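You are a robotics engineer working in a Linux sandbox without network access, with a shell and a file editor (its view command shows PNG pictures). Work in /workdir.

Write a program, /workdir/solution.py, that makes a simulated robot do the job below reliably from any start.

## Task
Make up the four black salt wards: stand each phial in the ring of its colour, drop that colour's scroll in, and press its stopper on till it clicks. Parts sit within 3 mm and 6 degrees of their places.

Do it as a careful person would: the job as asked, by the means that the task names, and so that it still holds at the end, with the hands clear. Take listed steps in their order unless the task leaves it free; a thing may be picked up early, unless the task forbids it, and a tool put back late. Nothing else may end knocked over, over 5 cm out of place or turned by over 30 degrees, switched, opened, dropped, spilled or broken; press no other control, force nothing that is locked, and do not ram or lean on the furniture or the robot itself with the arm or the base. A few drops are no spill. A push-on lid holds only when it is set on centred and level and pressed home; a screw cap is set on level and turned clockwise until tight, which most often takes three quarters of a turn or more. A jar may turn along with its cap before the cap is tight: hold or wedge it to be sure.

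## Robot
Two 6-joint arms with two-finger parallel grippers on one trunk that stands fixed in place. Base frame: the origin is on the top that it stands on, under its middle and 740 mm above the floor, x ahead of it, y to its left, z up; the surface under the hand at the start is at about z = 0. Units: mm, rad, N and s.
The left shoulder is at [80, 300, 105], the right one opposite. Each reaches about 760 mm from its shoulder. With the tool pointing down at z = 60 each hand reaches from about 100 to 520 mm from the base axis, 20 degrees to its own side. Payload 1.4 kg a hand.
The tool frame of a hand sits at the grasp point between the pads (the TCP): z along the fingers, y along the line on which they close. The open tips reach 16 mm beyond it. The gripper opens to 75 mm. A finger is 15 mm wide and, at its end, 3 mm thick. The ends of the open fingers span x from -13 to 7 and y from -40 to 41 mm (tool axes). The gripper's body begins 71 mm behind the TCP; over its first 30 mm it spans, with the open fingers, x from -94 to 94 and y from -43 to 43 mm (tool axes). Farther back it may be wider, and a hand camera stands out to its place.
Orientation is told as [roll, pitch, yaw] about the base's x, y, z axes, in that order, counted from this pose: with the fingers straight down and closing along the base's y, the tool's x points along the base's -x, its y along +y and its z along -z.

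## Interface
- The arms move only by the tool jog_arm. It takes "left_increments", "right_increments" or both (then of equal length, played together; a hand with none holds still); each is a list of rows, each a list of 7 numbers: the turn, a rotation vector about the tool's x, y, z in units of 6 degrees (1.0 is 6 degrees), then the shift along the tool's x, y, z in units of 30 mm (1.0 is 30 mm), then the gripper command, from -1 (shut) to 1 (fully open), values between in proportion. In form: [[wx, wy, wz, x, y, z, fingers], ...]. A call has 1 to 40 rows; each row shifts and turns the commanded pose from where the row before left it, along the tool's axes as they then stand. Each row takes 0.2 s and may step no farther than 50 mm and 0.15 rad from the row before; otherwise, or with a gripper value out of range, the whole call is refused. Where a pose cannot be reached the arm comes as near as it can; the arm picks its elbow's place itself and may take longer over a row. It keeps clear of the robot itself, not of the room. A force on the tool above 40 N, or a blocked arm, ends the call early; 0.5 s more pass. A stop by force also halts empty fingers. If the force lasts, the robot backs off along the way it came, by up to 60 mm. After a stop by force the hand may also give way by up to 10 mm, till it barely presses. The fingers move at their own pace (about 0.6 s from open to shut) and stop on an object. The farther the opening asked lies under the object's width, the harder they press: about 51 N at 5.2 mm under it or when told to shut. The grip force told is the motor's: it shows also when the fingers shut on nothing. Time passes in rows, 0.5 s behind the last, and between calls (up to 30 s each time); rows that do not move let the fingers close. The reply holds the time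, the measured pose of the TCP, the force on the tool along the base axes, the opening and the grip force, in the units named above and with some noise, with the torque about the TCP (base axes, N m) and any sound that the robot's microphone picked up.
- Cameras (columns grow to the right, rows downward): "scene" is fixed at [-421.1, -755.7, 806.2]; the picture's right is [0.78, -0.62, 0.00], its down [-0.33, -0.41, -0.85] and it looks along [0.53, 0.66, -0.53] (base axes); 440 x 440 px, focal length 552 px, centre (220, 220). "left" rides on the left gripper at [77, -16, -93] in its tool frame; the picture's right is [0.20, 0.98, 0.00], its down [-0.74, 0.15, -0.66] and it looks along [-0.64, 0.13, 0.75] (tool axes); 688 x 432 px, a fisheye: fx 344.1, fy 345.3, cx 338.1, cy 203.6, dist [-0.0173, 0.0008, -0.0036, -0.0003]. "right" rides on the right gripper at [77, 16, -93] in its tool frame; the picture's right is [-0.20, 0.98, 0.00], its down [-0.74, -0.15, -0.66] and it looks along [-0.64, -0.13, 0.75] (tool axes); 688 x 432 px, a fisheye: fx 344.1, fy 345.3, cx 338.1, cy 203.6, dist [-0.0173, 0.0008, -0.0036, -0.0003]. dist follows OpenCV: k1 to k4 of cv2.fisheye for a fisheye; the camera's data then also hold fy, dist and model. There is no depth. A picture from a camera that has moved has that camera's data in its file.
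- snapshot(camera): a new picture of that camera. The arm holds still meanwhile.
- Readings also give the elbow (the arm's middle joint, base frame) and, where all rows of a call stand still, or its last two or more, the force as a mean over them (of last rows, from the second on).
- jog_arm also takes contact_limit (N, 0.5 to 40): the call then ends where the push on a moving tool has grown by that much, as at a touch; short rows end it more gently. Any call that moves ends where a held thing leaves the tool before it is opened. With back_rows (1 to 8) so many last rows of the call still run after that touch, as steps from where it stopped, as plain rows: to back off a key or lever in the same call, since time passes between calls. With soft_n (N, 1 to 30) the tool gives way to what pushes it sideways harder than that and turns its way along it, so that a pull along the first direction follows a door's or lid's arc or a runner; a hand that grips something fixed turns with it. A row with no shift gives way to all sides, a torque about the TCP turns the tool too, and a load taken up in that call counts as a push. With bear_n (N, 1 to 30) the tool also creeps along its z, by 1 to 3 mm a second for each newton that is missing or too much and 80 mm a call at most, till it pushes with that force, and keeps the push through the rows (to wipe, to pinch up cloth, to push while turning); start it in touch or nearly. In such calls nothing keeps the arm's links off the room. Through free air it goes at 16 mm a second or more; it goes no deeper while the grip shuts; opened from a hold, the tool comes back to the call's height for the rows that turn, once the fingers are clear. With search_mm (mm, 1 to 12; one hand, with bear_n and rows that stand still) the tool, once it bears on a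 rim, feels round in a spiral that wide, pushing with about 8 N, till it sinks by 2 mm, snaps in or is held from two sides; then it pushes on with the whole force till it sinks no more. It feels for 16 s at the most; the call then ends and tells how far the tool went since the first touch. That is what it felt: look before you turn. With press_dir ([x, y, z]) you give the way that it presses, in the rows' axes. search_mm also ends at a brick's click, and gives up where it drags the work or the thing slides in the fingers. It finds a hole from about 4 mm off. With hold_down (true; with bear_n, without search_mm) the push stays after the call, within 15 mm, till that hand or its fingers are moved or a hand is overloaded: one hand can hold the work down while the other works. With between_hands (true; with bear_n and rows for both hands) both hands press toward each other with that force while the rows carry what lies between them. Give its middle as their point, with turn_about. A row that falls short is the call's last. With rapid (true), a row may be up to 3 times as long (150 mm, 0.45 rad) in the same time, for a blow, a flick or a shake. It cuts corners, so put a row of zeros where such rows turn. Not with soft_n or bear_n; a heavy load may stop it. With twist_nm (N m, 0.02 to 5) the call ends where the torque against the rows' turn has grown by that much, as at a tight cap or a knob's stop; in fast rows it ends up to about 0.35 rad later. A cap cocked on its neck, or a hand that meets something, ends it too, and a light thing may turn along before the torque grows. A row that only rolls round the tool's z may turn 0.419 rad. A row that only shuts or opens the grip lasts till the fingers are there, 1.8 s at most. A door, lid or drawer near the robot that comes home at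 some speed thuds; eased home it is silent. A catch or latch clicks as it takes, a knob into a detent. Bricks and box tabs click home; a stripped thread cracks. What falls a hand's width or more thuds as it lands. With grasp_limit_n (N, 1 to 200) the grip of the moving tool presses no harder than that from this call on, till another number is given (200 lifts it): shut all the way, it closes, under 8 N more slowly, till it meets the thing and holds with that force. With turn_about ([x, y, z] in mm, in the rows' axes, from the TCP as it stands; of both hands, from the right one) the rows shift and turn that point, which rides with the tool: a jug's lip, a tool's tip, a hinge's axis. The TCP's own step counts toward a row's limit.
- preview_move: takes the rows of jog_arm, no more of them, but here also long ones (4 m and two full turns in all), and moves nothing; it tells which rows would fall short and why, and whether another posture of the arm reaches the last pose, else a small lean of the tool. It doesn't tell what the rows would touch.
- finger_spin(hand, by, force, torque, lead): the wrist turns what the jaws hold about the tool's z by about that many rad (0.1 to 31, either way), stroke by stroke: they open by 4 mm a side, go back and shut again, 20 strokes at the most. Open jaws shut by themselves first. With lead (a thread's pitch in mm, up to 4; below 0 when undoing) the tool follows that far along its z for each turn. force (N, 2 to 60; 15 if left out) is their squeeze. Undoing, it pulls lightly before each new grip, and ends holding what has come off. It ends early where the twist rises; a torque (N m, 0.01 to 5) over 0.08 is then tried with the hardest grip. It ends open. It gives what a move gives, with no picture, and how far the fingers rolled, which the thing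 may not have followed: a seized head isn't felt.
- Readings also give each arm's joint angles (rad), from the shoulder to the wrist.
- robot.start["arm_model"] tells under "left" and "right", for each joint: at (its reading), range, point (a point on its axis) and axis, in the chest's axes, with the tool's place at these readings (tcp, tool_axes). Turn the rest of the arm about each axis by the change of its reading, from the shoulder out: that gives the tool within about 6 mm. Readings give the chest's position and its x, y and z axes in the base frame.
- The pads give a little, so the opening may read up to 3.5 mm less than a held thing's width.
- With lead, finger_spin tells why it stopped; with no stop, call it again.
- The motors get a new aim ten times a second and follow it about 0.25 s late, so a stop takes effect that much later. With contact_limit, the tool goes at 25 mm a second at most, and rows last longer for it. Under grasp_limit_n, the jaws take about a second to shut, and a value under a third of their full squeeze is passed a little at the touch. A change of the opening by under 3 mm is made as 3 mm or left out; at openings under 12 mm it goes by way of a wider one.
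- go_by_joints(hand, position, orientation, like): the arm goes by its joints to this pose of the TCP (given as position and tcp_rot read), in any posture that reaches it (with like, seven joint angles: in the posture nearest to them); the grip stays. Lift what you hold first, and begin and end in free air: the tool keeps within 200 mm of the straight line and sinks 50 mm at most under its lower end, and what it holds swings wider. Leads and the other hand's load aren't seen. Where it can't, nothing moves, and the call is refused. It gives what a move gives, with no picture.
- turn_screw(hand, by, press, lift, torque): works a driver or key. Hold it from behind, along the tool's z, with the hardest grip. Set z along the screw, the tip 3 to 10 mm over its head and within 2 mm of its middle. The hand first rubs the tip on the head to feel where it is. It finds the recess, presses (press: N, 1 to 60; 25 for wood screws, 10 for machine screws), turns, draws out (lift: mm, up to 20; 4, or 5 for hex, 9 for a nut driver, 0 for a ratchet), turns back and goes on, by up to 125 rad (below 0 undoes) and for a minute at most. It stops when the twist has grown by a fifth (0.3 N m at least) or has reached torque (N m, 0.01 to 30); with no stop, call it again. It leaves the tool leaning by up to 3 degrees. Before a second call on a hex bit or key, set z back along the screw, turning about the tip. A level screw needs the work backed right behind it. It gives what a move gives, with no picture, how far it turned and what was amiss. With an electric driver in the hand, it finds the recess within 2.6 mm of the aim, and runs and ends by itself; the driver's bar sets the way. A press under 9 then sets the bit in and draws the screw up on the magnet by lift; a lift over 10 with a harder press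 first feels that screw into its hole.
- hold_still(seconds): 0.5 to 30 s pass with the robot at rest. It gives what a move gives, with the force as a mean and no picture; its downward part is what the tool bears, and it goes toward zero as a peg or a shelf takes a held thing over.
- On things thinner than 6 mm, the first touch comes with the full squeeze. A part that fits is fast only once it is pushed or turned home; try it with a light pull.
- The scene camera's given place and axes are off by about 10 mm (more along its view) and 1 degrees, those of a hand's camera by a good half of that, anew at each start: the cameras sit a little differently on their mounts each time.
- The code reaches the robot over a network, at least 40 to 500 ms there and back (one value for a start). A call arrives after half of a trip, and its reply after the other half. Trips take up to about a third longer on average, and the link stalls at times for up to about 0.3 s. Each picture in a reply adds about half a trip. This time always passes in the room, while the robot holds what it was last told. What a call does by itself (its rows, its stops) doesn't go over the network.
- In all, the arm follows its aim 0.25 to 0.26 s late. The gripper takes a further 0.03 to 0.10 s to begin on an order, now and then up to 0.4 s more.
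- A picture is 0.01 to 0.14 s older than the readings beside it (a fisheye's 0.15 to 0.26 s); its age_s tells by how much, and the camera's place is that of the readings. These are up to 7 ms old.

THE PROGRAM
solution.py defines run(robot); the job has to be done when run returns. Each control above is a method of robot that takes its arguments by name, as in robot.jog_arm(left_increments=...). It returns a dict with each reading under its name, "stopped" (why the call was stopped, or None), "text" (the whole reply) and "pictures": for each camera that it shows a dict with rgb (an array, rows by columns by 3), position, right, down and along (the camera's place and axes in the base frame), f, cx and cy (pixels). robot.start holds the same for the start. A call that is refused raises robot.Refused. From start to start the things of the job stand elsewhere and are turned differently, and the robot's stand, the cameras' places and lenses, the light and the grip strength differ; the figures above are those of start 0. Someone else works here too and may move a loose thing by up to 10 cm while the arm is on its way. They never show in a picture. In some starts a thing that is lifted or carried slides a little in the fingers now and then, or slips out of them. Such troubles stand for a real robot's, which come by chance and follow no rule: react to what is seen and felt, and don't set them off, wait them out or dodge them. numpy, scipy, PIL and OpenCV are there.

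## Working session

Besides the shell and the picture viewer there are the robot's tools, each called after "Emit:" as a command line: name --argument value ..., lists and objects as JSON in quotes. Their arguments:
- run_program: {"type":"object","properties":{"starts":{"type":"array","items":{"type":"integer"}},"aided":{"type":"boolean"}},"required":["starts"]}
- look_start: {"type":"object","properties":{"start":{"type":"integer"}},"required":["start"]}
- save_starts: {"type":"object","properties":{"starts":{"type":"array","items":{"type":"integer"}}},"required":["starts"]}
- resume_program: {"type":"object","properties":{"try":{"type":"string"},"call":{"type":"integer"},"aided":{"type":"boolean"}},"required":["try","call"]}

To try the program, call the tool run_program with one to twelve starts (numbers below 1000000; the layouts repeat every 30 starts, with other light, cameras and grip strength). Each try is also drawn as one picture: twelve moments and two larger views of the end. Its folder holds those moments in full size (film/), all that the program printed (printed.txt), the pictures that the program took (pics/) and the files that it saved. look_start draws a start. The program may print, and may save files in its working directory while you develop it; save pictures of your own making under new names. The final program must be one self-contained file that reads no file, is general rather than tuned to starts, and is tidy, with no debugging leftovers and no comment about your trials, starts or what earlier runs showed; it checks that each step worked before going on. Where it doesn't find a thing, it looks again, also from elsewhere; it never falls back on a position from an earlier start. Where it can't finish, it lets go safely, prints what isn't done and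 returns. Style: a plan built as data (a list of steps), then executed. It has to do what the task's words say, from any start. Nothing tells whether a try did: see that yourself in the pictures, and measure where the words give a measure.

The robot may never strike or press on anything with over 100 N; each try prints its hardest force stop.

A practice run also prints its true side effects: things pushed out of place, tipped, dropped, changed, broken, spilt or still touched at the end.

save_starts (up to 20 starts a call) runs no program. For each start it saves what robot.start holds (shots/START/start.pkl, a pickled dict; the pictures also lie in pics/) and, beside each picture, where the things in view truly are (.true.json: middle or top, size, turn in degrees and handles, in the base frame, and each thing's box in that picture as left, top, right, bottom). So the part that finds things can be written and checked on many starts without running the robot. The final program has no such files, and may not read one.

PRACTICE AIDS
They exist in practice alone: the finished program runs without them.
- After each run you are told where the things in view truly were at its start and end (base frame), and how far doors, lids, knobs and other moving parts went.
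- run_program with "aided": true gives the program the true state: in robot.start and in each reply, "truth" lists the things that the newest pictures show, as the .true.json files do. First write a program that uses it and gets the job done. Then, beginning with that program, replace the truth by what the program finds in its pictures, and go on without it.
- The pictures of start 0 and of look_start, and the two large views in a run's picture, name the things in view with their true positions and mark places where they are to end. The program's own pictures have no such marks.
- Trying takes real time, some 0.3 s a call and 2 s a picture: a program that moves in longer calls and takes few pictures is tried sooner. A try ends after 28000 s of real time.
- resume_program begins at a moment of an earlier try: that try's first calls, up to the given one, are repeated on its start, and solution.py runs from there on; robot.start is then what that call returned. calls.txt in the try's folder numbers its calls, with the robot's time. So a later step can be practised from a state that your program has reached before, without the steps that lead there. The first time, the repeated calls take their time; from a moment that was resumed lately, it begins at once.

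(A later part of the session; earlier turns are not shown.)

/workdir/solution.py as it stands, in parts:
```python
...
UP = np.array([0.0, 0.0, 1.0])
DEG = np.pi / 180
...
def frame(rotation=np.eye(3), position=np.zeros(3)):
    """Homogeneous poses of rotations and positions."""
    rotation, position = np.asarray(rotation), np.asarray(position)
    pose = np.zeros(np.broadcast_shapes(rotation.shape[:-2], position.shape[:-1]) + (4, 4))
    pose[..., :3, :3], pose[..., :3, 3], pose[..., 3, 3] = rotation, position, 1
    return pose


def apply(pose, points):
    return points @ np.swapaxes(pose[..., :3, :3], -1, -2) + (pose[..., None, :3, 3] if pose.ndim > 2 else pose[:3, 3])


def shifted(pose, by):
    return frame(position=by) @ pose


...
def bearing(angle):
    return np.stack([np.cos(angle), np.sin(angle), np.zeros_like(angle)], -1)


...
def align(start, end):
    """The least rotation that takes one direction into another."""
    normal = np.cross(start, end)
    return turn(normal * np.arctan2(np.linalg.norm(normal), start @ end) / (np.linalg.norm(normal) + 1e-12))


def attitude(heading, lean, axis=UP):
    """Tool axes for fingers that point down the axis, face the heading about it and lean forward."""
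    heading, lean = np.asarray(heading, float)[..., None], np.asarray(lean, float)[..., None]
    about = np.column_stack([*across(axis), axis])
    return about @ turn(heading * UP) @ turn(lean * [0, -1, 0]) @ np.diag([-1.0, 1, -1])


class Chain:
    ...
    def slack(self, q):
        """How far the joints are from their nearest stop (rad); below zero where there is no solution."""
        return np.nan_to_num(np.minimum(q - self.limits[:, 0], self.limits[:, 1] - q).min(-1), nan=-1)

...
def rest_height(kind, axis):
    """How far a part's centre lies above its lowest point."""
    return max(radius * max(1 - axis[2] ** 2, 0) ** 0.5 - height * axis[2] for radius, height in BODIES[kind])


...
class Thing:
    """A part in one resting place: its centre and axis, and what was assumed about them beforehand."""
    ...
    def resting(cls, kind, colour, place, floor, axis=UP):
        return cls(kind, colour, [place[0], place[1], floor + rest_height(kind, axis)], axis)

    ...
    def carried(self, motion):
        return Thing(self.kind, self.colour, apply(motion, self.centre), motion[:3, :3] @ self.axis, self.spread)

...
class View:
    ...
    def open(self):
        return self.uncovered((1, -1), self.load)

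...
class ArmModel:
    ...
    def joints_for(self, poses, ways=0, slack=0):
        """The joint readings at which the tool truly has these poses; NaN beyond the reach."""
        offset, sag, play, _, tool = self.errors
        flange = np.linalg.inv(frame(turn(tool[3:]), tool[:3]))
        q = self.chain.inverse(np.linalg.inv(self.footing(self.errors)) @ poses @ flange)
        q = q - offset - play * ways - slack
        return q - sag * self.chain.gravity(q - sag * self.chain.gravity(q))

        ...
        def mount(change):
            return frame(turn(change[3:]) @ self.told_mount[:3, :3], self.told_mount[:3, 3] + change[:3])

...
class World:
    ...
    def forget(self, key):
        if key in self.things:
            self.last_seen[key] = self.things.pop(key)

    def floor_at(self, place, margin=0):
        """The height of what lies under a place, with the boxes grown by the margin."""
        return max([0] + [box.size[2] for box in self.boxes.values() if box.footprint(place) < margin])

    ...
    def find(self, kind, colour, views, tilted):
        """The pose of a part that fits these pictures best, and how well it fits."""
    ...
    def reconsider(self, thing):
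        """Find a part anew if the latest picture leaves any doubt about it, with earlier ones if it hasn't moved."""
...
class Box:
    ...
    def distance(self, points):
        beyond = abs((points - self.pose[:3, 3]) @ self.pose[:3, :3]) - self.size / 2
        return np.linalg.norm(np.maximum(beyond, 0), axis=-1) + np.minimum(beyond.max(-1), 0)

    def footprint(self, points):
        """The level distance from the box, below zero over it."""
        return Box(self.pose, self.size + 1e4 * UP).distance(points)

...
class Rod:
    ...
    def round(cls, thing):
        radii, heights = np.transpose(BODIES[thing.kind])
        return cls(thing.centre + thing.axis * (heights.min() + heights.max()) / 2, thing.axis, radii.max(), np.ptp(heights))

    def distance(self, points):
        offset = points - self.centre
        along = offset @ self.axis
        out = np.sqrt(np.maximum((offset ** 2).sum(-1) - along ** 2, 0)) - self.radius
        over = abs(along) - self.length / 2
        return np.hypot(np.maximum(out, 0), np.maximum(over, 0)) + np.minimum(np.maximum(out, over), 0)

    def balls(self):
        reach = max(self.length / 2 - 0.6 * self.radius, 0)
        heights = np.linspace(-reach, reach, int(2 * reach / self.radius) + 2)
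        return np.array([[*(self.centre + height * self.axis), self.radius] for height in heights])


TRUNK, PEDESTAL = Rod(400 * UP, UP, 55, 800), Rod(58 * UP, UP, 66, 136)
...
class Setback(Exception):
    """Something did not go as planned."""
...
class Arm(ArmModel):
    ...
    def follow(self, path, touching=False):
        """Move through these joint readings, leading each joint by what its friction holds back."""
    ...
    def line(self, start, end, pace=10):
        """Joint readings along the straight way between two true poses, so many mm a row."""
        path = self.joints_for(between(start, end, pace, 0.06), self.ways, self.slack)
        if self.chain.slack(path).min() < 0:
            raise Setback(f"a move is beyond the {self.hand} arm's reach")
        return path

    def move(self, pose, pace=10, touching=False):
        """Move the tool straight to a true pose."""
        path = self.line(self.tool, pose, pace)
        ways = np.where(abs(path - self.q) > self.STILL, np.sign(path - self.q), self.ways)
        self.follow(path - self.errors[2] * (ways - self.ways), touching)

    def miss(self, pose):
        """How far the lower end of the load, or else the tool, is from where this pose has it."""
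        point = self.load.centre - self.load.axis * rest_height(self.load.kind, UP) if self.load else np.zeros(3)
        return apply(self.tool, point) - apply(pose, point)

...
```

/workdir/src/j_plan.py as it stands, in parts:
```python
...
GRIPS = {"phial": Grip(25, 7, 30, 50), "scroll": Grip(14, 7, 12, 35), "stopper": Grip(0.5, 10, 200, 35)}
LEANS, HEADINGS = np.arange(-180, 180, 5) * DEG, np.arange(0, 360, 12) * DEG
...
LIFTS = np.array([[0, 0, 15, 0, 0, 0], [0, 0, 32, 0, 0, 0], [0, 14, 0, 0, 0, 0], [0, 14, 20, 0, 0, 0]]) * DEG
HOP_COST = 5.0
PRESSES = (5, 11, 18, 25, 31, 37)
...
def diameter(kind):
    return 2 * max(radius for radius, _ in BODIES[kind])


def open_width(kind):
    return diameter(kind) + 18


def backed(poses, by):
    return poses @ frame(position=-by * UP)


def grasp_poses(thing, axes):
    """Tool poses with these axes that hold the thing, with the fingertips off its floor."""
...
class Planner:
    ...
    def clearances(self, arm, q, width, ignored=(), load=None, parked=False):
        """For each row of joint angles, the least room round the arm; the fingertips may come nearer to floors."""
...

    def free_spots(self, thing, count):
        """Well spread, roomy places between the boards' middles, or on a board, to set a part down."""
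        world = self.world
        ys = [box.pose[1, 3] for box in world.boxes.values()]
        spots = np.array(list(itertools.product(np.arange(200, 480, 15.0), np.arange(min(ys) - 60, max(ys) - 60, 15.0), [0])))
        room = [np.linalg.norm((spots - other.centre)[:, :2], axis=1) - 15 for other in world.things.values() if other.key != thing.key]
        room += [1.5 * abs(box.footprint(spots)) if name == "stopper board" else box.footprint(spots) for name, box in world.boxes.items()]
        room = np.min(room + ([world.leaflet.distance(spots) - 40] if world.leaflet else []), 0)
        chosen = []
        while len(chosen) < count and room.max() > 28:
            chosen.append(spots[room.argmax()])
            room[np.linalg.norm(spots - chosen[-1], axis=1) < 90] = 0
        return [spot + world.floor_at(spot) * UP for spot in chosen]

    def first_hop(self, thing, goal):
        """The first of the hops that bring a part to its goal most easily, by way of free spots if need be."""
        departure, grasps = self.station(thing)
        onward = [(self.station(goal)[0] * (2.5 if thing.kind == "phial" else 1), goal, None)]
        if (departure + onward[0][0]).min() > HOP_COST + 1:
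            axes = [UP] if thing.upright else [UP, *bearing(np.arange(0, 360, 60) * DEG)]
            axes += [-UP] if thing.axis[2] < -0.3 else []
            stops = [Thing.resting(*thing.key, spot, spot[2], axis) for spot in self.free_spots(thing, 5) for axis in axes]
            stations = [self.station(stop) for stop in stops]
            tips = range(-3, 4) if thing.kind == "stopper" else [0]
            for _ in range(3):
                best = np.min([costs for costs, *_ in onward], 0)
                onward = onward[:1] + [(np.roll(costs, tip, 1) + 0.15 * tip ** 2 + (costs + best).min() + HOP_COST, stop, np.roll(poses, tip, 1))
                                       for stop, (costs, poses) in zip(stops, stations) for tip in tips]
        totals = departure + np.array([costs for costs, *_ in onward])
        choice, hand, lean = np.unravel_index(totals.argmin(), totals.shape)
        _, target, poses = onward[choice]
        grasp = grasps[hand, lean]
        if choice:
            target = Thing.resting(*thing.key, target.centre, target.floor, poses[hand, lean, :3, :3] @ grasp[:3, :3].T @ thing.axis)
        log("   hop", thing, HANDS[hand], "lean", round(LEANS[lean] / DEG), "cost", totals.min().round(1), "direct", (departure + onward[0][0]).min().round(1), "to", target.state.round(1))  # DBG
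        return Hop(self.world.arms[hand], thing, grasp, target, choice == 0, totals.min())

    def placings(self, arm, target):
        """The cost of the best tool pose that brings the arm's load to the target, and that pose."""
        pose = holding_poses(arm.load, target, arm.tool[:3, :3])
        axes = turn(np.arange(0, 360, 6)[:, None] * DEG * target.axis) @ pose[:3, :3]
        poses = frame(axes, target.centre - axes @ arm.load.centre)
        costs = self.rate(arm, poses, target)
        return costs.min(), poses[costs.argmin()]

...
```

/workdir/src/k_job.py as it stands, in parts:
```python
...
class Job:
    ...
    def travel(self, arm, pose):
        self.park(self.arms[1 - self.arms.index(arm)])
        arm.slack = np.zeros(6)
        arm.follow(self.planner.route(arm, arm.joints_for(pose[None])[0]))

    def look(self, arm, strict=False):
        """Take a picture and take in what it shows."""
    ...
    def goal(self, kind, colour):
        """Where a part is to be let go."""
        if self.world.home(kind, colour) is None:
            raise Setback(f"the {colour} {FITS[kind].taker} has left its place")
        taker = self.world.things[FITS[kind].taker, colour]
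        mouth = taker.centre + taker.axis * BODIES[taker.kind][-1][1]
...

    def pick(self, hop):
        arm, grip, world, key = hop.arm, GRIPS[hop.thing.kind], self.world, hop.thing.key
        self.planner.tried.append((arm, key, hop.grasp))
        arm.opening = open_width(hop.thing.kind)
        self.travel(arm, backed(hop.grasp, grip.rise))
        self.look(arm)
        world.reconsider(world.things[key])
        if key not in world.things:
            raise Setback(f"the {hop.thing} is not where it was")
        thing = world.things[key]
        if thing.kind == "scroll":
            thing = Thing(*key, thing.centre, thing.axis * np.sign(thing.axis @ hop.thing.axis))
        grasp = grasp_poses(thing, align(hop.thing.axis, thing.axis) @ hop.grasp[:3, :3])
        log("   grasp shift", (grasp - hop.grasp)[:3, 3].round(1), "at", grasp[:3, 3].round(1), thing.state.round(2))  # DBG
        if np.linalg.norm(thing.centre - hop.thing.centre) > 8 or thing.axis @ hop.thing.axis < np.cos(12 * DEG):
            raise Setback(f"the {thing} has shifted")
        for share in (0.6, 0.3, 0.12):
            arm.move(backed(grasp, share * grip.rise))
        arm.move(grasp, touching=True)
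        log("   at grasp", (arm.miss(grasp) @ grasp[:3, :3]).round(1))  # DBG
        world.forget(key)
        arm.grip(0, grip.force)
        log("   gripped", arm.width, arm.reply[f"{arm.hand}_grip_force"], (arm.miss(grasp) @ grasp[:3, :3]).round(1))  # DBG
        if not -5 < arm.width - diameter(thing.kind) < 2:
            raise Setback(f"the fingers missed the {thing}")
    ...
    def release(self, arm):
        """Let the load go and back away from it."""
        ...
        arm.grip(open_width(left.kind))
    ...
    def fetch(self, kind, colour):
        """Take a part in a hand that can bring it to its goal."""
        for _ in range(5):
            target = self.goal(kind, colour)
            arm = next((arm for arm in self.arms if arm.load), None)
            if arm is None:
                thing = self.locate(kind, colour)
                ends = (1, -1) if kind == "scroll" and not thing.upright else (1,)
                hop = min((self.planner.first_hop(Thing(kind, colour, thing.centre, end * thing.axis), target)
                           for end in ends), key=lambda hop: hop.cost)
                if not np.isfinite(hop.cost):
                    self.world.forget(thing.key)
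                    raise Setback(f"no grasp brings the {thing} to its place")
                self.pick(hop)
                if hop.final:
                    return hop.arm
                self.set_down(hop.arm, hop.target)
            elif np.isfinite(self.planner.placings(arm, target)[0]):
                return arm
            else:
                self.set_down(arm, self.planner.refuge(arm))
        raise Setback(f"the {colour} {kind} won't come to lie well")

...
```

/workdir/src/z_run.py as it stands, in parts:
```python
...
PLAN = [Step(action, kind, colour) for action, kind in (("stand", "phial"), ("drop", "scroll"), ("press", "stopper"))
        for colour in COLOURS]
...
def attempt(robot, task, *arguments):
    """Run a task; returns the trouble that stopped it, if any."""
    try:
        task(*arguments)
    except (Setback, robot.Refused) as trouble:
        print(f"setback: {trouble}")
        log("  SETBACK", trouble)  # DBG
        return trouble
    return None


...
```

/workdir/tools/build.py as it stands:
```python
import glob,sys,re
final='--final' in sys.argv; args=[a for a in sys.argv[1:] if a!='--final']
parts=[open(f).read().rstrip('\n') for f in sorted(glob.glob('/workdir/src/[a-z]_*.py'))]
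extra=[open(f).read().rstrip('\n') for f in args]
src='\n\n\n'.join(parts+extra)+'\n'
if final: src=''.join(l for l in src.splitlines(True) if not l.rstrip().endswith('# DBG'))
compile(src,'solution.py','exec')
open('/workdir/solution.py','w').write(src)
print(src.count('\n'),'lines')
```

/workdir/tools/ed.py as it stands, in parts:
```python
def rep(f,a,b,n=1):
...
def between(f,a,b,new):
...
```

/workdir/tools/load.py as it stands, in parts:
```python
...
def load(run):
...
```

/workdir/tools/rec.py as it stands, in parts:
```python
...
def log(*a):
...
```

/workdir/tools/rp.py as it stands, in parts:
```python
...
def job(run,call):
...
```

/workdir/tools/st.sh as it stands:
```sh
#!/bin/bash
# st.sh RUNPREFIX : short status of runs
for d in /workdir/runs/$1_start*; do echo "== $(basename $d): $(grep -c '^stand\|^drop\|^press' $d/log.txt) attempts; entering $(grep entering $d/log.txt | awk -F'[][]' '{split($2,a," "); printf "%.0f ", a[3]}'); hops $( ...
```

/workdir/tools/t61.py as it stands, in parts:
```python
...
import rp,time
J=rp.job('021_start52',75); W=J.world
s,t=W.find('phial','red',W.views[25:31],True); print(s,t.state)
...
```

```bash
cd /workdir && cat v/o1.txt v/o2.txt | cut -c1-170
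```

```text
007_start94 77.1s 115 misfit [1.47 2.87 7.65] gauge [-1.43  1.65  0.12]
007_start95 97.9s 112 misfit [1.76 3.26 7.07] gauge [-1.55  1.36 -0.75]
   green stopper 0.64 [ 0.8 -0.2 -0.2] n 4 tilt 133 131
007_start101 98.6s 107 misfit [1.65 3.59 6.73] gauge [-1.35  0.88  0.01]
007_start102 99.7s 106 misfit [1.27 2.84 6.47] gauge [-2.2   0.12  0.9 ]
020_start19 113.1s 129 misfit [ 1.89  3.39 12.96] gauge [-1.09  1.74 -0.28]
020_start2 103.0s 116 misfit [1.66 4.06 6.09] gauge [-0.65 -0.07 -0.13]
020_start21 83.3s 116 misfit [1.38 3.19 6.13] gauge [-1.45  0.59 -0.77]
020_start22 83.0s 121 misfit [1.43 3.56 6.87] gauge [-1.35  0.36 -0.66]
022_start60 74.6s 122 misfit [1.38 3.37 4.95] gauge [-1.14 -0.83 -0.6 ]
   green stopper 0.8 [ 1.3 -0.9  0.1] n 7 tilt 71 64
007_start103 72.2s 108 misfit [1.37 2.74 5.61] gauge [-1.24 -0.77  0.28]
007_start107 99.0s 110 misfit [1.6  4.09 7.7 ] gauge [-1.34  1.63 -0.42]
007_start108 101.9s 107 misfit [1.5  2.77 7.5 ] gauge [-1.93  1.76 -0.34]
007_start116 88.4s 117 misfit [1.44 3.29 9.37] gauge [-1.99  0.34 -0.57]
   yellow stopper 0.94 [ 1.2 -3.  -0.6] n 7 tilt 1 0
020_start24 80.1s 108 misfit [1.32 2.9  7.93] gauge [-1.56  0.73 -0.37]
020_start28 75.3s 113 misfit [ 1.53  3.11 15.43] gauge [-1.08 -0.24  0.28]
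020_start29 79.5s 111 misfit [1.6  3.06 8.74] gauge [-1.56  1.66 -0.31]
   blue scroll 0.65 [ 1.  -1.2 -0.4] n 6 tilt 0 0
   green scroll 0.66 [-0.  -0.8 -0.3] n 6 tilt 0 0
020_start40 87.6s 117 misfit [ 1.67  3.03 11.64] gauge [-1.77  0.72 -0.6 ]
022_start74 82.9s 112 misfit [ 1.63  3.72 10.99] gauge [-1.22 -0.15  0.11]
```

```bash
cd /workdir/tools && export OMP_NUM_THREADS=1 && python3 -m cProfile -s cumtime t12.py 020_start21 | grep -v "^$" | head -40 | cut -c1-140
```

```text
020_start21 96.7s 116 misfit [1.38 3.19 6.13] gauge [-1.45  0.59 -0.77]
         45812948 function calls (45678008 primitive calls) in 98.805 seconds
   Ordered by: cumulative time
   ncalls  tottime  percall  cumtime  percall filename:lineno(function)
    532/1    0.007    0.000   98.829   98.829 {built-in method builtins.exec}
        1    0.000    0.000   98.829   98.829 t12.py:1(<module>)
        1    0.000    0.000   96.657   96.657 g_world.py:191(take_stock)
        2    0.041    0.021   79.316   39.658 g_world.py:250(search)
       88    0.042    0.000   79.274    0.901 g_world.py:227(find)
    50208    3.856    0.000   51.426    0.001 e_view.py:138(overlap)
     2877    0.138    0.000   34.065    0.012 g_world.py:21(support)
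    71592    3.423    0.000   25.485    0.000 e_view.py:116(render)
     2011    1.056    0.001   15.749    0.008 e_view.py:193(measure)
   273735    9.886    0.000   14.967    0.000 e_view.py:22(sample)
      351    0.067    0.000   14.576    0.042 g_world.py:33(polish)
      272    0.013    0.000   12.754    0.047 g_world.py:47(sharpness)
    81630    0.666    0.000   12.487    0.000 d_things.py:131(shapes)
     3803    0.180    0.000   10.408    0.003 g_world.py:204(seeds)
   155930    4.785    0.000    9.948    0.000 d_things.py:60(outline)
     7116    0.563    0.000    8.556    0.001 e_view.py:174(contour)
    50174    0.732    0.000    8.123    0.000 e_view.py:126(telling)
   239295    1.176    0.000    7.640    0.000 e_view.py:56(pixels)
     2187    0.109    0.000    7.603    0.003 g_world.py:221(witnesses)
  1749926    7.131    0.000    7.131    0.000 {method 'reduce' of 'numpy.ufunc' objects}
  1113737    4.006    0.000    7.090    0.000 _linalg.py:2623(norm)
   557727    4.725    0.000    6.674    0.000 _polynomial_impl.py:711(polyval)
        4    0.003    0.001    6.616    1.654 g_world.py:296(refit)
   239617    3.327    0.000    6.517    0.000 c_camera.py:93(project)
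     1472    0.015    0.000    5.893    0.004 g_world.py:277(sight)
    63622    0.321    0.000    5.877    0.000 e_view.py:59(rays)
    12401    0.147    0.000    5.825    0.000 e_view.py:105(clear)
    63622    1.409    0.000    5.556    0.000 c_camera.py:98(rays)
   642506    1.280    0.000    5.327    0.000 b_geom.py:3(unit)
        1    0.001    0.001    4.923    4.923 g_world.py:173(calibrate)
        6    0.083    0.014    4.515    0.752 h_space.py:91(best_fit)
        2    0.004    0.002    4.449    2.225 h_space.py:107(find_boards)
       97    0.014    0.000    4.445    0.046 g_world.py:152(rough_sightings)
     2116    0.249    0.000    4.412    0.002 e_view.py:78(blobs)
   319037    1.226    0.000    4.235    0.000 numeric.py:1482(moveaxis)
    52290    0.450    0.000    3.959    0.000 e_view.py:16(joined)
```

```bash
cd /workdir/tools && python3 - <<'E'
from ed import *
between('j_plan.py','    def free_spots','    def first_hop','''    def openness(self, thing, spots):
        """How much room a part would have at these places on the table."""
        world = self.world
        room = [np.linalg.norm((spots - other.centre)[:, :2], axis=1) - 15
                for other in world.things.values() if other.key != thing.key]
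        room += [1.5 * abs(box.footprint(spots)) if name == "stopper board" else box.footprint(spots)
                 for name, box in world.boxes.items()]
        room += [PEDESTAL.distance(spots - arm.chain.base) for arm in world.arms]
        return np.min(room + ([world.leaflet.distance(spots) - 40] if world.leaflet else []), 0)

    def free_spots(self, thing, count):
        """Well spread, roomy places between the boards' middles, or on a board, to set a part down."""
        ys = [box.pose[1, 3] for box in self.world.boxes.values()]
        spots = np.array(list(itertools.product(np.arange(200, 480, 15.0), np.arange(min(ys) - 60, max(ys) - 60, 15.0), [0])))
        room, chosen = self.openness(thing, spots), []
        while len(chosen) < count and room.max() > 28:
            chosen.append(spots[room.argmax()])
            room[np.linalg.norm(spots - chosen[-1], axis=1) < 90] = 0
        return [spot + self.world.floor_at(spot) * UP for spot in chosen]

    def drag(self, thing):
        """An arm, a tool pose that sets its fingertips astride a part's top, and a short way into the open."""
        world, ways = self.world, DRAG * bearing(HEADINGS)
        body = Rod.round(thing).balls()[:, :3] + ways[:, None]
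        solids = [Rod.round(other) for other in world.things.values() if other.kind != "ring" and other.key != thing.key]
        solids += [box for box in world.boxes.values() if box.size[2] > thing.floor + 5]
        room = np.min([solid.distance(body) for solid in filter(None, [*solids, world.leaflet])], (0, 2))
        way, axes = ways[room.argmax()], attitude(HEADINGS[None], LEANS[:, None], thing.axis).reshape(-1, 3, 3)
        axes = axes[axes[:, 2, 2] < -0.85]
        poses = frame(axes, thing.centre - (0.9 * rest_height(thing.kind, -thing.axis) + 16) * axes[..., 2])
        options = []
        for arm in world.arms:
            q = np.array([arm.joints_for(shifted(poses, shift)) for shift in (0 * way, way, 35 * UP)])
            rows = np.flatnonzero(arm.chain.slack(q).min(0) > 5 * DEG)
            if len(rows):
                room = np.min([self.clearances(arm, part[rows], diameter(thing.kind) / 2, [thing.key], parked=True) for part in q], 0)
                options += [(min(gap, 6) - 6 * abs(pose[2, 1]), arm, pose) for gap, pose in zip(room, poses[rows]) if gap > 0]
        if not options or (thing.upright and thing.kind != "stopper"):
            raise Setback(f"no grasp brings the {thing} to its place")
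        return *max(options, key=lambda option: option[0])[1:], way

''')
rep('j_plan.py','HOP_COST = 5.0','HOP_COST, DRAG = 5.0, 24.0')
between('k_job.py','    def pick(self','        for share in (0.6','''    def recheck(self, arm, old):
        """A part's pose by a picture from just above it; it has to be about as thought."""
        self.look(arm)
        self.world.reconsider(self.world.things[old.key])
        thing = self.world.things.get(old.key)
        if thing and thing.kind == "scroll":
            thing = Thing(*old.key, thing.centre, thing.axis * np.copysign(1, thing.axis @ old.axis))
        if thing: log("   shift", (thing.state - old.state).round(2), "at", thing.state.round(2))  # DBG
        if not thing or np.linalg.norm(thing.centre - old.centre) > 8 or thing.axis @ old.axis < np.cos(12 * DEG):
            raise Setback(f"the {old} is not where it seemed")
        return thing

    def drag(self, thing):
        """Pull a part that lies too close to something into the open."""
        arm, pose, way = self.planner.drag(thing)
        log("   drag", thing, arm.hand, pose[:3, 2].round(2), way.round(1))  # DBG
        arm.opening = diameter(thing.kind) / 2
        self.travel(arm, shifted(pose, 35 * UP))
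        pose = shifted(pose, self.recheck(arm, thing).centre - thing.centre - 3 * UP)
        self.world.forget(thing.key)
        for gap in (20, 9):
            arm.move(shifted(pose, gap * UP))
        arm.follow(np.vstack([arm.line(arm.tool, pose, 3), arm.line(pose, shifted(pose, way), 4)]), touching=True)
        log("   dragged", arm.miss(pose).round(1), arm.force, arm.width)  # DBG
        arm.move(shifted(arm.tool, 35 * UP))

    def pick(self, hop):
        arm, grip, world, key = hop.arm, GRIPS[hop.thing.kind], self.world, hop.thing.key
        self.planner.tried.append((arm, key, hop.grasp))
        arm.opening = open_width(hop.thing.kind)
        self.travel(arm, backed(hop.grasp, grip.rise))
        thing = self.recheck(arm, hop.thing)
        grasp = grasp_poses(thing, align(hop.thing.axis, thing.axis) @ hop.grasp[:3, :3])
''')
rep('k_job.py','''                    self.world.forget(thing.key)
                    raise Setback(f"no grasp brings the {thing} to its place")
                self.pick(hop)
''','''                    self.drag(thing)
                    continue
                self.pick(hop)
''')
rep('j_plan.py','''thing.kind != "stopper"):
            raise Setback''','''thing.kind != "stopper"):
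            world.forget(thing.key)
            raise Setback''')
rep('z_run.py','''    """Run a task; returns the trouble that stopped it, if any."""
    try:
        task(*arguments)
    except (Setback, robot.Refused) as trouble:
''','''    """Run a task; returns the trouble that stopped it, if any. A fit that breaks down on a poor picture is one too."""
    try:
        task(*arguments)
    except (Setback, robot.Refused, ValueError, LookupError, cv2.error) as trouble:
        if not isinstance(trouble, Setback): import traceback; log(traceback.format_exc())  # DBG
''')
E
cat > tip.py <<'E'
_approach = Job.approach; _dropped = set(); _rng = []
def _tip_approach(self, arm):
    if not _rng: _rng.append(np.random.default_rng(int(abs(arm.mount[:3, 3]).sum() * 1000)))
    rng = _rng[0]; key = arm.load.key; W = self.world
    if key not in _dropped and key[0] != "stopper":
        _dropped.add(key); opts = []
        for _ in range(80):
            name = rng.choice(["holder", "holder", "phial board", "stopper board"] if key[0] == "phial" else ["phial board", "stopper board"]); box = W.boxes[name]
            s = rng.choice([-1, 1]); p = apply(box.pose, np.array([rng.uniform(-70, 70), s * (box.size[1] / 2 + diameter(key[0]) / 2 + 3), 0]))
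            ax = np.cos(33 * DEG) * UP + np.sin(33 * DEG) * rng.choice([-1, 1]) * box.pose[:3, 0]
            if not -300 < p[1] < 320 or min(np.linalg.norm((p - o.centre)[:2]) for o in W.things.values() if o not in W.riders) < 70: continue
            if min(b.footprint(p) for n, b in W.boxes.items() if n != name) < 45: continue
            t = Thing.resting(*key, p, 2, ax); c, pose = self.planner.placings(arm, t)
            if np.isfinite(c): opts.append((c + rng.uniform(0, 10), pose, name))
        if opts:
            _, pose, name = min(opts, key=lambda o: o[0])
            self.travel(arm, shifted(pose, 45 * UP)); self.look(arm); arm.move(shifted(pose, 20 * UP)); arm.move(pose, touching=True)
            log("DROPPED", key, name, arm.load.carried(arm.tool).state); self.release(arm)
            raise Setback("test drop")
    return _approach(self, arm)
Job.approach = _tip_approach
ROUNDS = 1; PLAN = PLAN[:8]
E
cd .. && python3 tools/build.py tools/rec.py tools/tip.py && cp solution.py runs/sol023.py && cd tools && cat > t63.py <<'E'
from S import *
import rp,time
for run,c,key in (('022_start82',559,('stopper','blue')),('021_start52',207,('phial','blue')),('021_start52',75,('phial','red'))):
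    J=rp.job(run,c); W=J.world; W.forget(key)
    s,t=W.find(*key,W.views[-6:],True); print(key,t.state,J.planner.first_hop(t,J.goal(*key)).cost)
    try: a,p,w=J.planner.drag(t); print(a.hand,p[:3],w)
    except Setback as e: print(e)
E
python3 t63.py
```

```text
2164 lines
('stopper', 'blue') [343.55 145.07  45.2   -0.5   -0.87   0.  ] inf
left [[ -0.43  -0.79   0.43 331.46]
 [ -0.89   0.46  -0.05 146.47]
 [ -0.16  -0.41  -0.9   70.28]] [-24.   0.   0.]
('phial', 'blue') [520.3  184.97  12.6   -0.17   0.98   0.  ] 25.353303573790512
left [[ -0.16   0.98   0.07 518.3 ]
 [  0.89   0.17  -0.42 196.35]
 [ -0.42   0.    -0.91  37.38]] [-24.   0.   0.]
('phial', 'red') [568.69 360.66  12.6    0.98  -0.17   0.  ] inf
no grasp brings the red phial to its place
```

```bash
cd /workdir/tools && python3 - <<'E'
from ed import *
rep('j_plan.py','''        if not options or (thing.upright and thing.kind != "stopper"):
            world.forget(thing.key)
            raise Setback(f"no grasp brings the {thing} to its place")
        return *max(options, key=lambda option: option[0])[1:], way
''','''        return *max(options, key=lambda option: option[0])[1:], way
''')
rep('j_plan.py','''        options = []
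        for arm in world.arms:''','''        options = [(-np.inf, None, None)]
        for arm in world.arms:''')
rep('j_plan.py','"""An arm, a tool pose that sets','"""An arm (or None), a tool pose that sets')
rep('k_job.py','''        log("   drag", thing''','''        if arm is None or (thing.upright and thing.kind != "stopper"):
            self.world.forget(thing.key)
            raise Setback(f"no grasp brings the {thing} to its place")
        log("   drag", thing''')
E
cd .. && python3 tools/build.py tools/rec.py tools/tip.py && cp solution.py runs/sol023.py
```

```text
2164 lines
```

Emit:
run_program --starts '[61,66,79,84]' --aided true

```text
start 61: the program ran to its end; ended at 1380 s after 661 calls; force stops 0; side effects: none; picture: runs/023_start61/film.png
truly, at the start (base frame, mm): soapstone holder middle [251.0, 66.0, 16.0], turned 32.0 degrees; green phial middle [340.0, 388.0, 54.0], turned -92.0 degrees; green scroll middle [443.0, -305.0, 36.0], turned 2.0 degrees; yellow scroll middle [413.0, -353.0, 8.0], turned 172.0 degrees; red phial middle [403.0, 296.0, 54.0], turned -92.0 degrees; red scroll middle [290.0, -149.0, 18.0], turned 136.0 degrees; blue phial middle [272.0, 300.0, 54.0], turned -92.0 degrees; blue scroll middle [443.0, -201.0, 36.0], turned 53.0 degrees; green stopper middle [510.0, -147.0, 12.0], turned -119.0 degrees; yellow stopper middle [486.0, -352.0, 12.0], turned -48.0 degrees; red stopper middle [534.0, -255.0, 30.0], turned 28.0 degrees; blue stopper middle [297.0, -235.0, 30.0], turned -43.0 degrees; stopper board middle [417.0, -253.0, 9.0], turned -98.0 degrees; phial board middle [307.0, 349.0, 9.0], turned -92.0 degrees; ward set leaflet middle [580.0, 86.0, 133.0], turned -90.0 degrees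; purple t-shirt middle [140.0, -540.0, 26.0], its own corners (two of the hem, then the upper outer ends) [[52.0, -493.0, 2.0], [168.0, -611.0, 2.0], [187.0, -589.0, 16.0], [118.0, -466.0, 1.0]], the middle of its top edge [247.0, -604.0, 8.0], 20% lying open
truly, at the end (base frame, mm): soapstone holder middle [251.0, 66.0, 16.0], turned 32.0 degrees; green phial middle [182.0, 23.0, 60.0], turned 31.0 degrees; green scroll middle [182.0, 24.0, 80.0], turned 67.0 degrees; yellow phial middle [227.0, 51.0, 60.0], turned 153.0 degrees; yellow scroll middle [226.0, 52.0, 80.0], turned -125.0 degrees; red phial middle [274.0, 80.0, 60.0], turned -31.0 degrees; red scroll middle [273.0, 80.0, 80.0], turned -54.0 degrees; blue phial middle [319.0, 108.0, 60.0], turned -139.0 degrees; blue scroll middle [319.0, 109.0, 80.0], turned -12.0 degrees; green stopper middle [510.0, -147.0, 12.0], turned -119.0 degrees; yellow stopper middle [486.0, -352.0, 12.0], turned -48.0 degrees; red stopper middle [534.0, -255.0, 30.0], turned 28.0 degrees; blue stopper middle [297.0, -235.0, 30.0], turned -43.0 degrees; phial board middle [307.0, 349.0, 9.0], turned -92.0 degrees; stopper board middle [417.0, -253.0, 9.0], turned -98.0 degrees; purple t-shirt middle [140.0, -540.0, 26.0], its own corners (two of the hem, then the upper outer ends) [[52.0, -493.0, 2.0], [168.0, -611.0, 2.0], [187.0, -589.0, 16.0], [118.0, -466.0, 1.0]], the middle of its top edge [247.0, -604.0, 8.0], 20% lying open
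setback: test drop
setback: test drop
setback: the left arm stopped short: out of reach
setback: test drop
setback: test drop
setback: the left arm stopped short: stopped in row 5 (left hand): the held thing left the tool; the commanded pose is now the measured one
setback: the red scroll is not where it seemed
setback: test drop
setback: test drop
setback: test drop
setback: test drop

start 66: the program ran to its end; ended at 1690 s after 642 calls; force stops 0; side effects: none; picture: runs/023_start66/film.png
truly, at the start (base frame, mm): soapstone holder middle [349.0, -98.0, 16.0], turned 25.0 degrees; green phial middle [390.0, 230.0, 54.0], turned -91.0 degrees; green scroll middle [479.0, -489.0, 18.0], turned -83.0 degrees; yellow phial middle [258.0, 233.0, 54.0], turned -91.0 degrees; yellow scroll middle [467.0, -250.0, 18.0], turned 52.0 degrees; red phial middle [454.0, 139.0, 54.0], turned -91.0 degrees; blue phial middle [322.0, 142.0, 54.0], turned -91.0 degrees; blue scroll middle [353.0, -463.0, 18.0], turned -155.0 degrees; green stopper middle [317.0, -245.0, 12.0], turned 150.0 degrees; yellow stopper middle [423.0, -260.0, 12.0], turned 78.0 degrees; red stopper middle [387.0, -338.0, 30.0], turned 93.0 degrees; blue stopper middle [211.0, -482.0, 12.0], turned 9.0 degrees; stopper board middle [360.0, -359.0, 9.0], turned -90.0 degrees; phial board middle [357.0, 191.0, 9.0], turned -91.0 degrees; ward set leaflet middle [632.0, -74.0, 133.0], turned -90.0 degrees
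truly, at the end (base frame, mm): soapstone holder middle [349.0, -98.0, 16.0], turned 25.0 degrees; green phial middle [275.0, -133.0, 60.0], turned -39.0 degrees; green scroll middle [275.0, -132.0, 80.0], turned 125.0 degrees; yellow phial middle [324.0, -110.0, 60.0], turned 114.0 degrees; yellow scroll middle [324.0, -110.0, 80.0], turned 59.0 degrees; red phial middle [373.0, -87.0, 60.0], turned -52.0 degrees; red scroll middle [372.0, -85.0, 80.0], turned -73.0 degrees; blue phial middle [422.0, -63.0, 60.0], turned 47.0 degrees; blue scroll middle [421.0, -65.0, 80.0], turned 173.0 degrees; green stopper middle [317.0, -245.0, 12.0], turned 150.0 degrees; yellow stopper middle [423.0, -260.0, 12.0], turned 78.0 degrees; red stopper middle [387.0, -338.0, 30.0], turned 93.0 degrees; blue stopper middle [211.0, -482.0, 12.0], turned 9.0 degrees; phial board middle [357.0, 191.0, 9.0], turned -91.0 degrees; stopper board middle [360.0, -359.0, 9.0], turned -90.0 degrees
setback: test drop
setback: test drop
setback: test drop
setback: test drop
setback: test drop
setback: test drop
setback: test drop
setback: test drop

start 79: the program ran to its end; ended at 1209 s after 570 calls; force stops 0; side effects: none; picture: runs/023_start79/film.png
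truly, at the start (base frame, mm): soapstone holder middle [376.0, -16.0, 16.0], turned -128.0 degrees; green phial middle [377.0, 311.0, 54.0], turned -84.0 degrees; green scroll middle [308.0, -416.0, 18.0], turned -94.0 degrees; yellow phial middle [245.0, 297.0, 54.0], turned -84.0 degrees; yellow scroll middle [477.0, -341.0, 36.0], turned 133.0 degrees; red phial middle [451.0, 228.0, 54.0], turned -84.0 degrees; red scroll middle [227.0, -181.0, 18.0], turned 114.0 degrees; blue phial middle [320.0, 214.0, 54.0], turned -84.0 degrees; blue scroll middle [426.0, -278.0, 36.0], turned -74.0 degrees; green stopper middle [414.0, -210.0, 12.0], turned -46.0 degrees; yellow stopper middle [497.0, -273.0, 30.0], turned 13.0 degrees; red stopper middle [465.0, -435.0, 12.0], turned 5.0 degrees; blue stopper middle [201.0, -418.0, 12.0], turned -66.0 degrees; stopper board middle [360.0, -309.0, 9.0], turned -90.0 degrees; phial board middle [349.0, 268.0, 9.0], turned -84.0 degrees; ward set leaflet middle [617.0, -34.0, 133.0], turned -90.0 degrees
truly, at the end (base frame, mm): soapstone holder middle [376.0, -16.0, 16.0], turned -128.0 degrees; green phial middle [425.0, 48.0, 60.0], turned -141.0 degrees; green scroll middle [427.0, 48.0, 80.0], turned -149.0 degrees; yellow phial middle [393.0, 5.0, 60.0], turned 44.0 degrees; yellow scroll middle [392.0, 6.0, 80.0], turned -163.0 degrees; red phial middle [360.0, -38.0, 60.0], turned 53.0 degrees; red scroll middle [359.0, -39.0, 80.0], turned -105.0 degrees; blue phial middle [327.0, -81.0, 60.0], turned -79.0 degrees; blue scroll middle [328.0, -82.0, 80.0], turned -81.0 degrees; green stopper middle [414.0, -210.0, 12.0], turned -46.0 degrees; yellow stopper middle [497.0, -273.0, 30.0], turned 13.0 degrees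; red stopper middle [465.0, -435.0, 12.0], turned 5.0 degrees; blue stopper middle [201.0, -418.0, 12.0], turned -66.0 degrees; phial board middle [349.0, 268.0, 9.0], turned -84.0 degrees; stopper board middle [360.0, -309.0, 9.0], turned -90.0 degrees
setback: test drop
setback: test drop
setback: test drop
setback: test drop
setback: test drop
setback: test drop
setback: test drop
setback: test drop

start 84: the program ran to its end; ended at 1486 s after 674 calls; force stops 0; side effects: none; picture: runs/023_start84/film.png
truly, at the start (base frame, mm): soapstone holder middle [346.0, 121.0, 16.0], turned 5.0 degrees; green phial middle [387.0, 429.0, 54.0], turned -91.0 degrees; green scroll middle [500.0, -268.0, 36.0], turned 164.0 degrees; yellow phial middle [255.0, 430.0, 54.0], turned -91.0 degrees; yellow scroll middle [555.0, -173.0, 36.0], turned 99.0 degrees; red phial middle [452.0, 338.0, 54.0], turned -91.0 degrees; red scroll middle [158.0, -94.0, 18.0], turned -151.0 degrees; blue phial middle [320.0, 339.0, 54.0], turned -91.0 degrees; blue scroll middle [361.0, -62.0, 18.0], turned -12.0 degrees; green stopper middle [398.0, -53.0, 12.0], turned -175.0 degrees; yellow stopper middle [551.0, -268.0, 30.0], turned -97.0 degrees; red stopper middle [394.0, -246.0, 30.0], turned -136.0 degrees; blue stopper middle [267.0, -235.0, 13.0], turned -93.0 degrees; stopper board middle [434.0, -246.0, 9.0], turned -90.0 degrees; phial board middle [355.0, 389.0, 9.0], turned -91.0 degrees; ward set leaflet middle [622.0, 123.0, 133.0], turned -89.0 degrees
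truly, at the end (base frame, mm): soapstone holder middle [346.0, 121.0, 16.0], turned 5.0 degrees; green phial middle [265.0, 114.0, 60.0], turned -1.0 degrees; green scroll middle [265.0, 113.0, 80.0], turned -179.0 degrees; yellow phial middle [254.0, -117.0, 12.0], turned -150.0 degrees; yellow scroll middle [555.0, -173.0, 36.0], turned 99.0 degrees; red phial middle [372.0, 123.0, 60.0], turned 83.0 degrees; red scroll middle [374.0, 122.0, 80.0], turned 9.0 degrees; blue phial middle [426.0, 127.0, 60.0], turned 165.0 degrees; blue scroll middle [428.0, 128.0, 80.0], turned 91.0 degrees; green stopper middle [398.0, -53.0, 12.0], turned -175.0 degrees; yellow stopper middle [551.0, -268.0, 30.0], turned -97.0 degrees; red stopper middle [394.0, -246.0, 30.0], turned -136.0 degrees; blue stopper middle [267.0, -235.0, 13.0], turned -93.0 degrees; phial board middle [355.0, 389.0, 9.0], turned -91.0 degrees; stopper board middle [434.0, -246.0, 9.0], turned -90.0 degrees; purple t-shirt middle [190.0, -490.0, 26.0], its own corners (two of the hem, then the upper outer ends) [[102.0, -443.0, 2.0], [218.0, -561.0, 2.0], [237.0, -539.0, 16.0], [168.0, -416.0, 1.0]], the middle of its top edge [297.0, -554.0, 8.0], 20% lying open
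setback: test drop
setback: test drop
setback: test drop
setback: test drop
setback: the yellow phial is not where it seemed
setback: the yellow phial is not where it seemed
setback: the yellow phial is not where it seemed
setback: test drop
setback: there is no room to put the red scroll
setback: test drop
setback: there is no room to put the green scroll
setback: test drop
not done: stand the yellow phial
not done: drop the yellow scroll
```

```bash
cd /workdir && python3 tools/build.py tools/rec.py && grep -h "   drag\|Traceback" runs/023_*/log.txt | cut -c1-120; bash tools/st.sh 023 0 | grep == | cut -c1-250; awk '/^stand yellow/{p=1} /^drop red/{p=0} p' runs/023_start84/log.txt | grep -v "route\|votes\|locate\|   load" | cut -c1-140 | tail -42; grep -B8 -A3 "no room" runs/023_start84/log.txt | grep -v "route\|votes\|view" | cut -c1-150; grep -h "TEXT.*reach" runs/023_*/log.txt runs/022_start60/log.txt
```

```text
2140 lines
   drag red phial left [-0.29 -0.17 -0.94] [-12.   20.8   0. ]
   dragged [-10.1  16.1   6.1] 3.4219877264537346 12.3
   drag red scroll left [-0.35  0.02 -0.94] [ -2.5 -23.9   0. ]
   dragged [ -3.5 -24.1   5.7] 3.6359317925395684 7.5
   drag green scroll left [ 0.49 -0.08 -0.87] [ 2.5 23.9  0. ]
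   dragged [ 3.8 22.6  6.2] 2.692582403567252 7.3
   drag blue scroll right [-0.18  0.01 -0.98] [ 2.5 23.9  0. ]
   dragged [ 1.9 22.1  3.7] 1.6673332000533065 7.3
   drag yellow scroll right [ 0.08 -0.   -1.  ] [ 2.5 23.9  0. ]
   dragged [ 1.1 23.5  2.5] 1.4352700094407325 7.7
   drag red phial left [ 0.38  0.17 -0.91] [-12.   20.8   0. ]
   dragged [-6.1 15.1  7.2] 3.367491648096547 13.0
   drag blue phial left [-0.26  0.01 -0.97] [ -2.5 -23.9   0. ]
   dragged [ -1.9 -21.3   6. ] 3.0347981810987035 12.8
   drag blue phial left [-0.26  0.01 -0.96] [ -2.5 -23.9   0. ]
   dragged [ -1.6 -23.6   6. ] 4.063249930782009 12.8
   drag red scroll left [-0.18  0.01 -0.98] [ -2.5 -23.9   0. ]
   dragged [ -1.6 -23.    2.3] 1.5842979517754858 7.2
   drag green scroll left [-0.26  0.01 -0.96] [ -2.5 -23.9   0. ]
   dragged [ -3.5 -23.    0.4] 1.019803902718557 7.2
   drag green scroll right [ 0.49 -0.02 -0.87] [ -2.5 -23.9   0. ]
   dragged [  0.3 -18.6   6.8] 1.835755975068582 7.8
   drag blue scroll right [ 0.42 -0.01 -0.91] [ -2.5 -23.9   0. ]
   dragged [ -0.4 -16.6   7.4] 3.2202484376209237 7.5
   drag yellow scroll left [-0.01  0.   -1.  ] [ -2.5 -23.9   0. ]
   dragged [ -1.4 -22.8   2.1] 1.0488088481701514 7.5
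   drag green phial left [-0.26 -0.03 -0.97] [ -2.5 -23.9   0. ]
   dragged [ -0.7 -23.    6. ] 2.5495097567963922 13.2
   drag blue phial left [-0.18 -0.02 -0.98] [-16.1 -17.8   0. ]
   dragged [ -7.3 -21.3   4.6] 5.811196090307055 12.3
   drag red scroll left [-0.34 -0.05 -0.94] [  2.5 -23.9   0. ]
   dragged [  2.5 -24.    5.2] 2.0346989949375804 7.3
   drag green scroll right [-0.35 -0.02 -0.94] [ 2.5 23.9  0. ]
   dragged [-0.2 23.9  2.9] 0.9433981132056605 7.3
   drag blue scroll left [-0.26 -0.05 -0.96] [  2.5 -23.9   0. ]
   dragged [  3.8 -23.4   4.5] 1.6031219541881396 7.6
   drag yellow scroll left [ 0.49  0.1  -0.87] [  2.5 -23.9   0. ]
   dragged [  5.3 -24.4   3.5] 0.7615773105863908 7.6
   drag red phial left [-0.35  0.01 -0.94] [ -2.5 -23.9   0. ]
   dragged [ -1.9 -22.3   6.9] 4.3977266854592045 12.3
   drag red phial left [-0.35  0.02 -0.94] [ -2.5 -23.9   0. ]
   dragged [ -2.5 -26.2   6.6] 2.580697580112788 12.2
   drag blue phial left [-0.35 -0.   -0.94] [ -2.5 -23.9   0. ]
   dragged [ -1.4 -23.    7. ] 5.550675634551167 12.7
   drag yellow phial left [-0.27 -0.01 -0.96] [ -2.5 -23.9   0. ]
   dragged [  0.6 -21.5   6.5] 4.846648326421054 12.2
   drag red scroll right [-0.18  0.01 -0.98] [ 2.5 23.9  0. ]
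   dragged [ 1.4 21.7  4.1] 2.5238858928247927 7.8
   drag blue scroll left [-0.35 -0.   -0.94] [ -2.5 -23.9   0. ]
   dragged [ -0.4 -23.8   3.4] 1.3490737563232043 7.8
   drag blue scroll left [-0.35 -0.01 -0.94] [ -2.5 -23.9   0. ]
   dragged [ -0.9 -23.9   2.6] 1.6431676725154984 7.8
== 023_start61: 19 attempts; entering -7 -7 -9 -8 -8 -8 -8 -7 ; hops 43; slid 9
== 023_start66: 16 attempts; entering -8 -8 -9 -8 -8 -9 -7 -8 ; hops 41; slid 1
== 023_start79: 16 attempts; entering -7 -8 -8 -8 -8 -8 -4 -8 ; hops 34; slid 16
== 023_start84: 18 attempts; entering -7 -11 -8 -8 -8 -8 ; hops 39; slid 4
   found yellow phial 0.71 [313.09 244.68  12.6   -1.     0.     0.  ]
   hop yellow phial left lean -70 cost 27.8 direct 52.4 to [ 260.  -114.    12.6   -0.5    0.9    0. ]
   view 103 rri:1 gri:1 yri:1 rph:3 gph:4 yph:1 [ 0.01  0.03  0.04 -0.    0.    0.05]
   found yellow phial 0.71 [313.23 244.8   12.6   -1.     0.     0.  ]
   shift [ 0.01  0.03  0.07  0.   -0.   -0.  ] at [314.2  243.99  12.3   -1.    -0.03   0.  ]
   at grasp [0.2 0.8 0.1]
   gripped 23.9 25.5 [0.5 0.6 1.3]
   view 104 rri:1 yri:1 rph:2 gph:2 bph:2 [-0.01  0.01  0.05  0.09 -0.   -0.01]
   view 105 rst:1 rsc:3 gst:3 bsc:3 ysc:8 bst:6 [ 0.1  -0.01 -0.02 -0.04  0.    0.09]
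   set down [ 0.4 -0.5 -0.3] 3.826225293941798
   view 106 rst:1 rsc:1 gst:1 gri:1 bsc:2 yri:2 ysc:4 bst:1 gph:2 [-0.01 -0.01  0.01  0.06  0.02 -0.01]
   view 107 rst:3 rsc:3 gst:2 bsc:3 [ 0.03 -0.   -0.03 -0.07 -0.02  0.04]
   view 108 rst:1 rsc:3 gst:1 gri:1 bsc:4 yri:2 ysc:4 gph:1 [-0.03 -0.01  0.01  0.09 -0.    0.  ]
   view 109 rri:0 gri:1 bsc:2 yri:2 bst:2 rph:2 gph:1 bph:1 [ 0.01  0.01  0.01  0.   -0.02 -0.01]
   found yellow phial 0.53 [ 254.99 -116.33   12.6    -0.5     0.87    0.  ]
   hop yellow phial right lean 65 cost 18.3 direct 23.0 to [365.  21.  50.   0.  -0.   1.]
   view 110 rri:1 rsc:3 gst:1 bri:1 bsc:1 yri:1 rph:1 [-0.06  0.01  0.   -0.1  -0.03  0.01]
  SETBACK the yellow phial is not where it seemed
   view 111 rri:1 gst:2 gri:1 bsc:2 yri:1 rph:1 gph:2 bph:1 [-0.02 -0.    0.    0.02  0.04 -0.03]
   view 112 rri:1 rsc:3 gst:2 gri:1 bri:1 bsc:4 yri:2 rph:2 gph:1 bph:1 [-0.    0.    0.01  0.02  0.07  0.04]
   view 113 rri:1 gst:2 gri:1 bsc:1 yri:1 rph:1 gph:2 bph:3 [ 0.02  0.01 -0.01 -0.05  0.02 -0.09]
stand yellow 402
   view 114 rst:1 rsc:2 gst:1 gri:1 bsc:2 yri:2 gsc:2 bst:1 gph:1 [ 0.01  0.03  0.02  0.04  0.01 -0.05]
   view 115 rst:2 rsc:3 gst:1 gri:1 bsc:2 yri:3 ysc:4 gph:1 [ 0.03 -0.01  0.03  0.11  0.06 -0.05]
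   view 116 rri:0 gri:1 bsc:1 yri:2 bst:1 rph:1 gph:1 bph:2 [ 0.01 -0.02  0.01  0.05 -0.02  0.  ]
   view 117 rst:3 rsc:1 gst:2 bsc:4 [ 0.   -0.05 -0.04 -0.05 -0.04  0.07]
   found yellow phial 0.53 [ 255.19 -116.41   12.6    -0.5     0.87    0.  ]
   hop yellow phial right lean 65 cost 20.8 direct 25.3 to [365.  21.  50.   0.  -0.   1.]
   view 118 rri:1 rsc:2 gst:1 bri:2 bsc:1 rph:1 [ 0.01  0.03  0.   -0.07  0.02 -0.05]
  SETBACK the yellow phial is not where it seemed
stand yellow 416
   view 119 rst:1 rsc:2 gst:1 gri:1 bsc:2 yri:2 gsc:2 bst:2 gph:1 [ 0.07 -0.02 -0.04  0.06  0.06 -0.08]
   view 120 rri:1 gri:1 bsc:1 yri:2 bst:1 rph:1 gph:1 bph:1 [ 0.04  0.03  0.03  0.01 -0.04 -0.02]
   view 121 rst:1 rsc:1 gst:1 gri:1 bsc:1 yri:2 ysc:4 gph:1 [ 0.03 -0.01  0.02  0.1   0.05 -0.04]
   view 122 rst:3 rsc:1 gst:4 bsc:3 [-0.02 -0.06 -0.01  0.08  0.01  0.08]
   found yellow phial 0.51 [ 256.17 -117.15   12.6    -0.5     0.87    0.  ]
   hop yellow phial left lean -45 cost 22.7 direct 27.7 to [245. -24.  50.   0.   0.   1.]
   view 123 rst:5 rsc:3 gst:4 bsc:9 bst:2 [ 0.04  0.02  0.03 -0.09  0.01 -0.02]
  SETBACK the yellow phial is not where it seemed
   view 124 rri:0 gst:2 gri:1 bsc:3 yri:1 rph:1 gph:1 bph:1 [-0.01  0.03  0.02 -0.01 -0.02 -0.01]
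   view 125 rri:1 gst:2 gri:1 bsc:3 yri:1 rph:1 gph:2 bph:3 [-0.02  0.01  0.   -0.02 -0.01 -0.08]
   view 126 rri:1 rsc:3 gst:2 gri:1 bri:1 bsc:5 yri:2 rph:2 gph:1 bph:1 [ 0.01 -0.02 -0.    0.02  0.02 -0.  ]
   found red scroll 0.89 [ 370.93 -145.93    7.7     1.      0.      0.  ]
   shift [ 0.12 -0.01 -0.19 -0.   -0.    0.  ] at [ 370.85 -145.95    7.44    1.     -0.03    0.  ]
   at grasp [-0.5  0.6 -0.8]
   gripped 14.6 10.7 [ 0.5 -0.9  1.1]
   load (0, 0, 0) 0.72 0.93 [2.3 0.5 1.2] 5.7
   load (0, 0, 0) 0.72 0.93 [2.4 0.6 3.5] 4.0
   slid? (0, 0, 4) 0.94 1.21 [ 1.03 -0.1  -0.47 -0.01 -0.    0.05]
  SETBACK there is no room to put the red scroll
   load (0, 0, 0) 0.82 0.97 [0.1 0.  0.1] 0.4
--
   found green scroll 0.81 [ 395.58 -140.64    7.7     1.      0.      0.  ]
   shift [-0.22  0.   -0.1   0.    0.    0.  ] at [ 395.13 -140.96    7.3     1.     -0.03   -0.01]
   at grasp [-0.2 -0.2  1.2]
   gripped 14.6 12.0 [-0.  -0.6  0.9]
   load (0, 0, 0) 0.77 0.97 [2.4 0.5 1.7] 6.6
   load (0, 0, 0) 0.77 0.97 [2.3 0.5 4.5] 4.4
   slid? (0, 0, 0) 0.95 1.15 [ 0.8  -0.25  0.27 -0.    0.    0.02]
  SETBACK there is no room to put the green scroll
   load (0, 0, 0) 0.75 0.97 [-1.  -0.8  0.1] 4.1
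   TEXT ["left hand out of reach, approached as far as the arm can: row 28 (row 28: the arm would meet the robot's body; short by 2.0 mm and 0.087 rad)"]
   TEXT ['right hand out of reach, approached as far as the arm can: row 18 (row 18: joint 4 at its end (1 is at the shoulder); short by 19.0 mm and 0.087 rad)']
```

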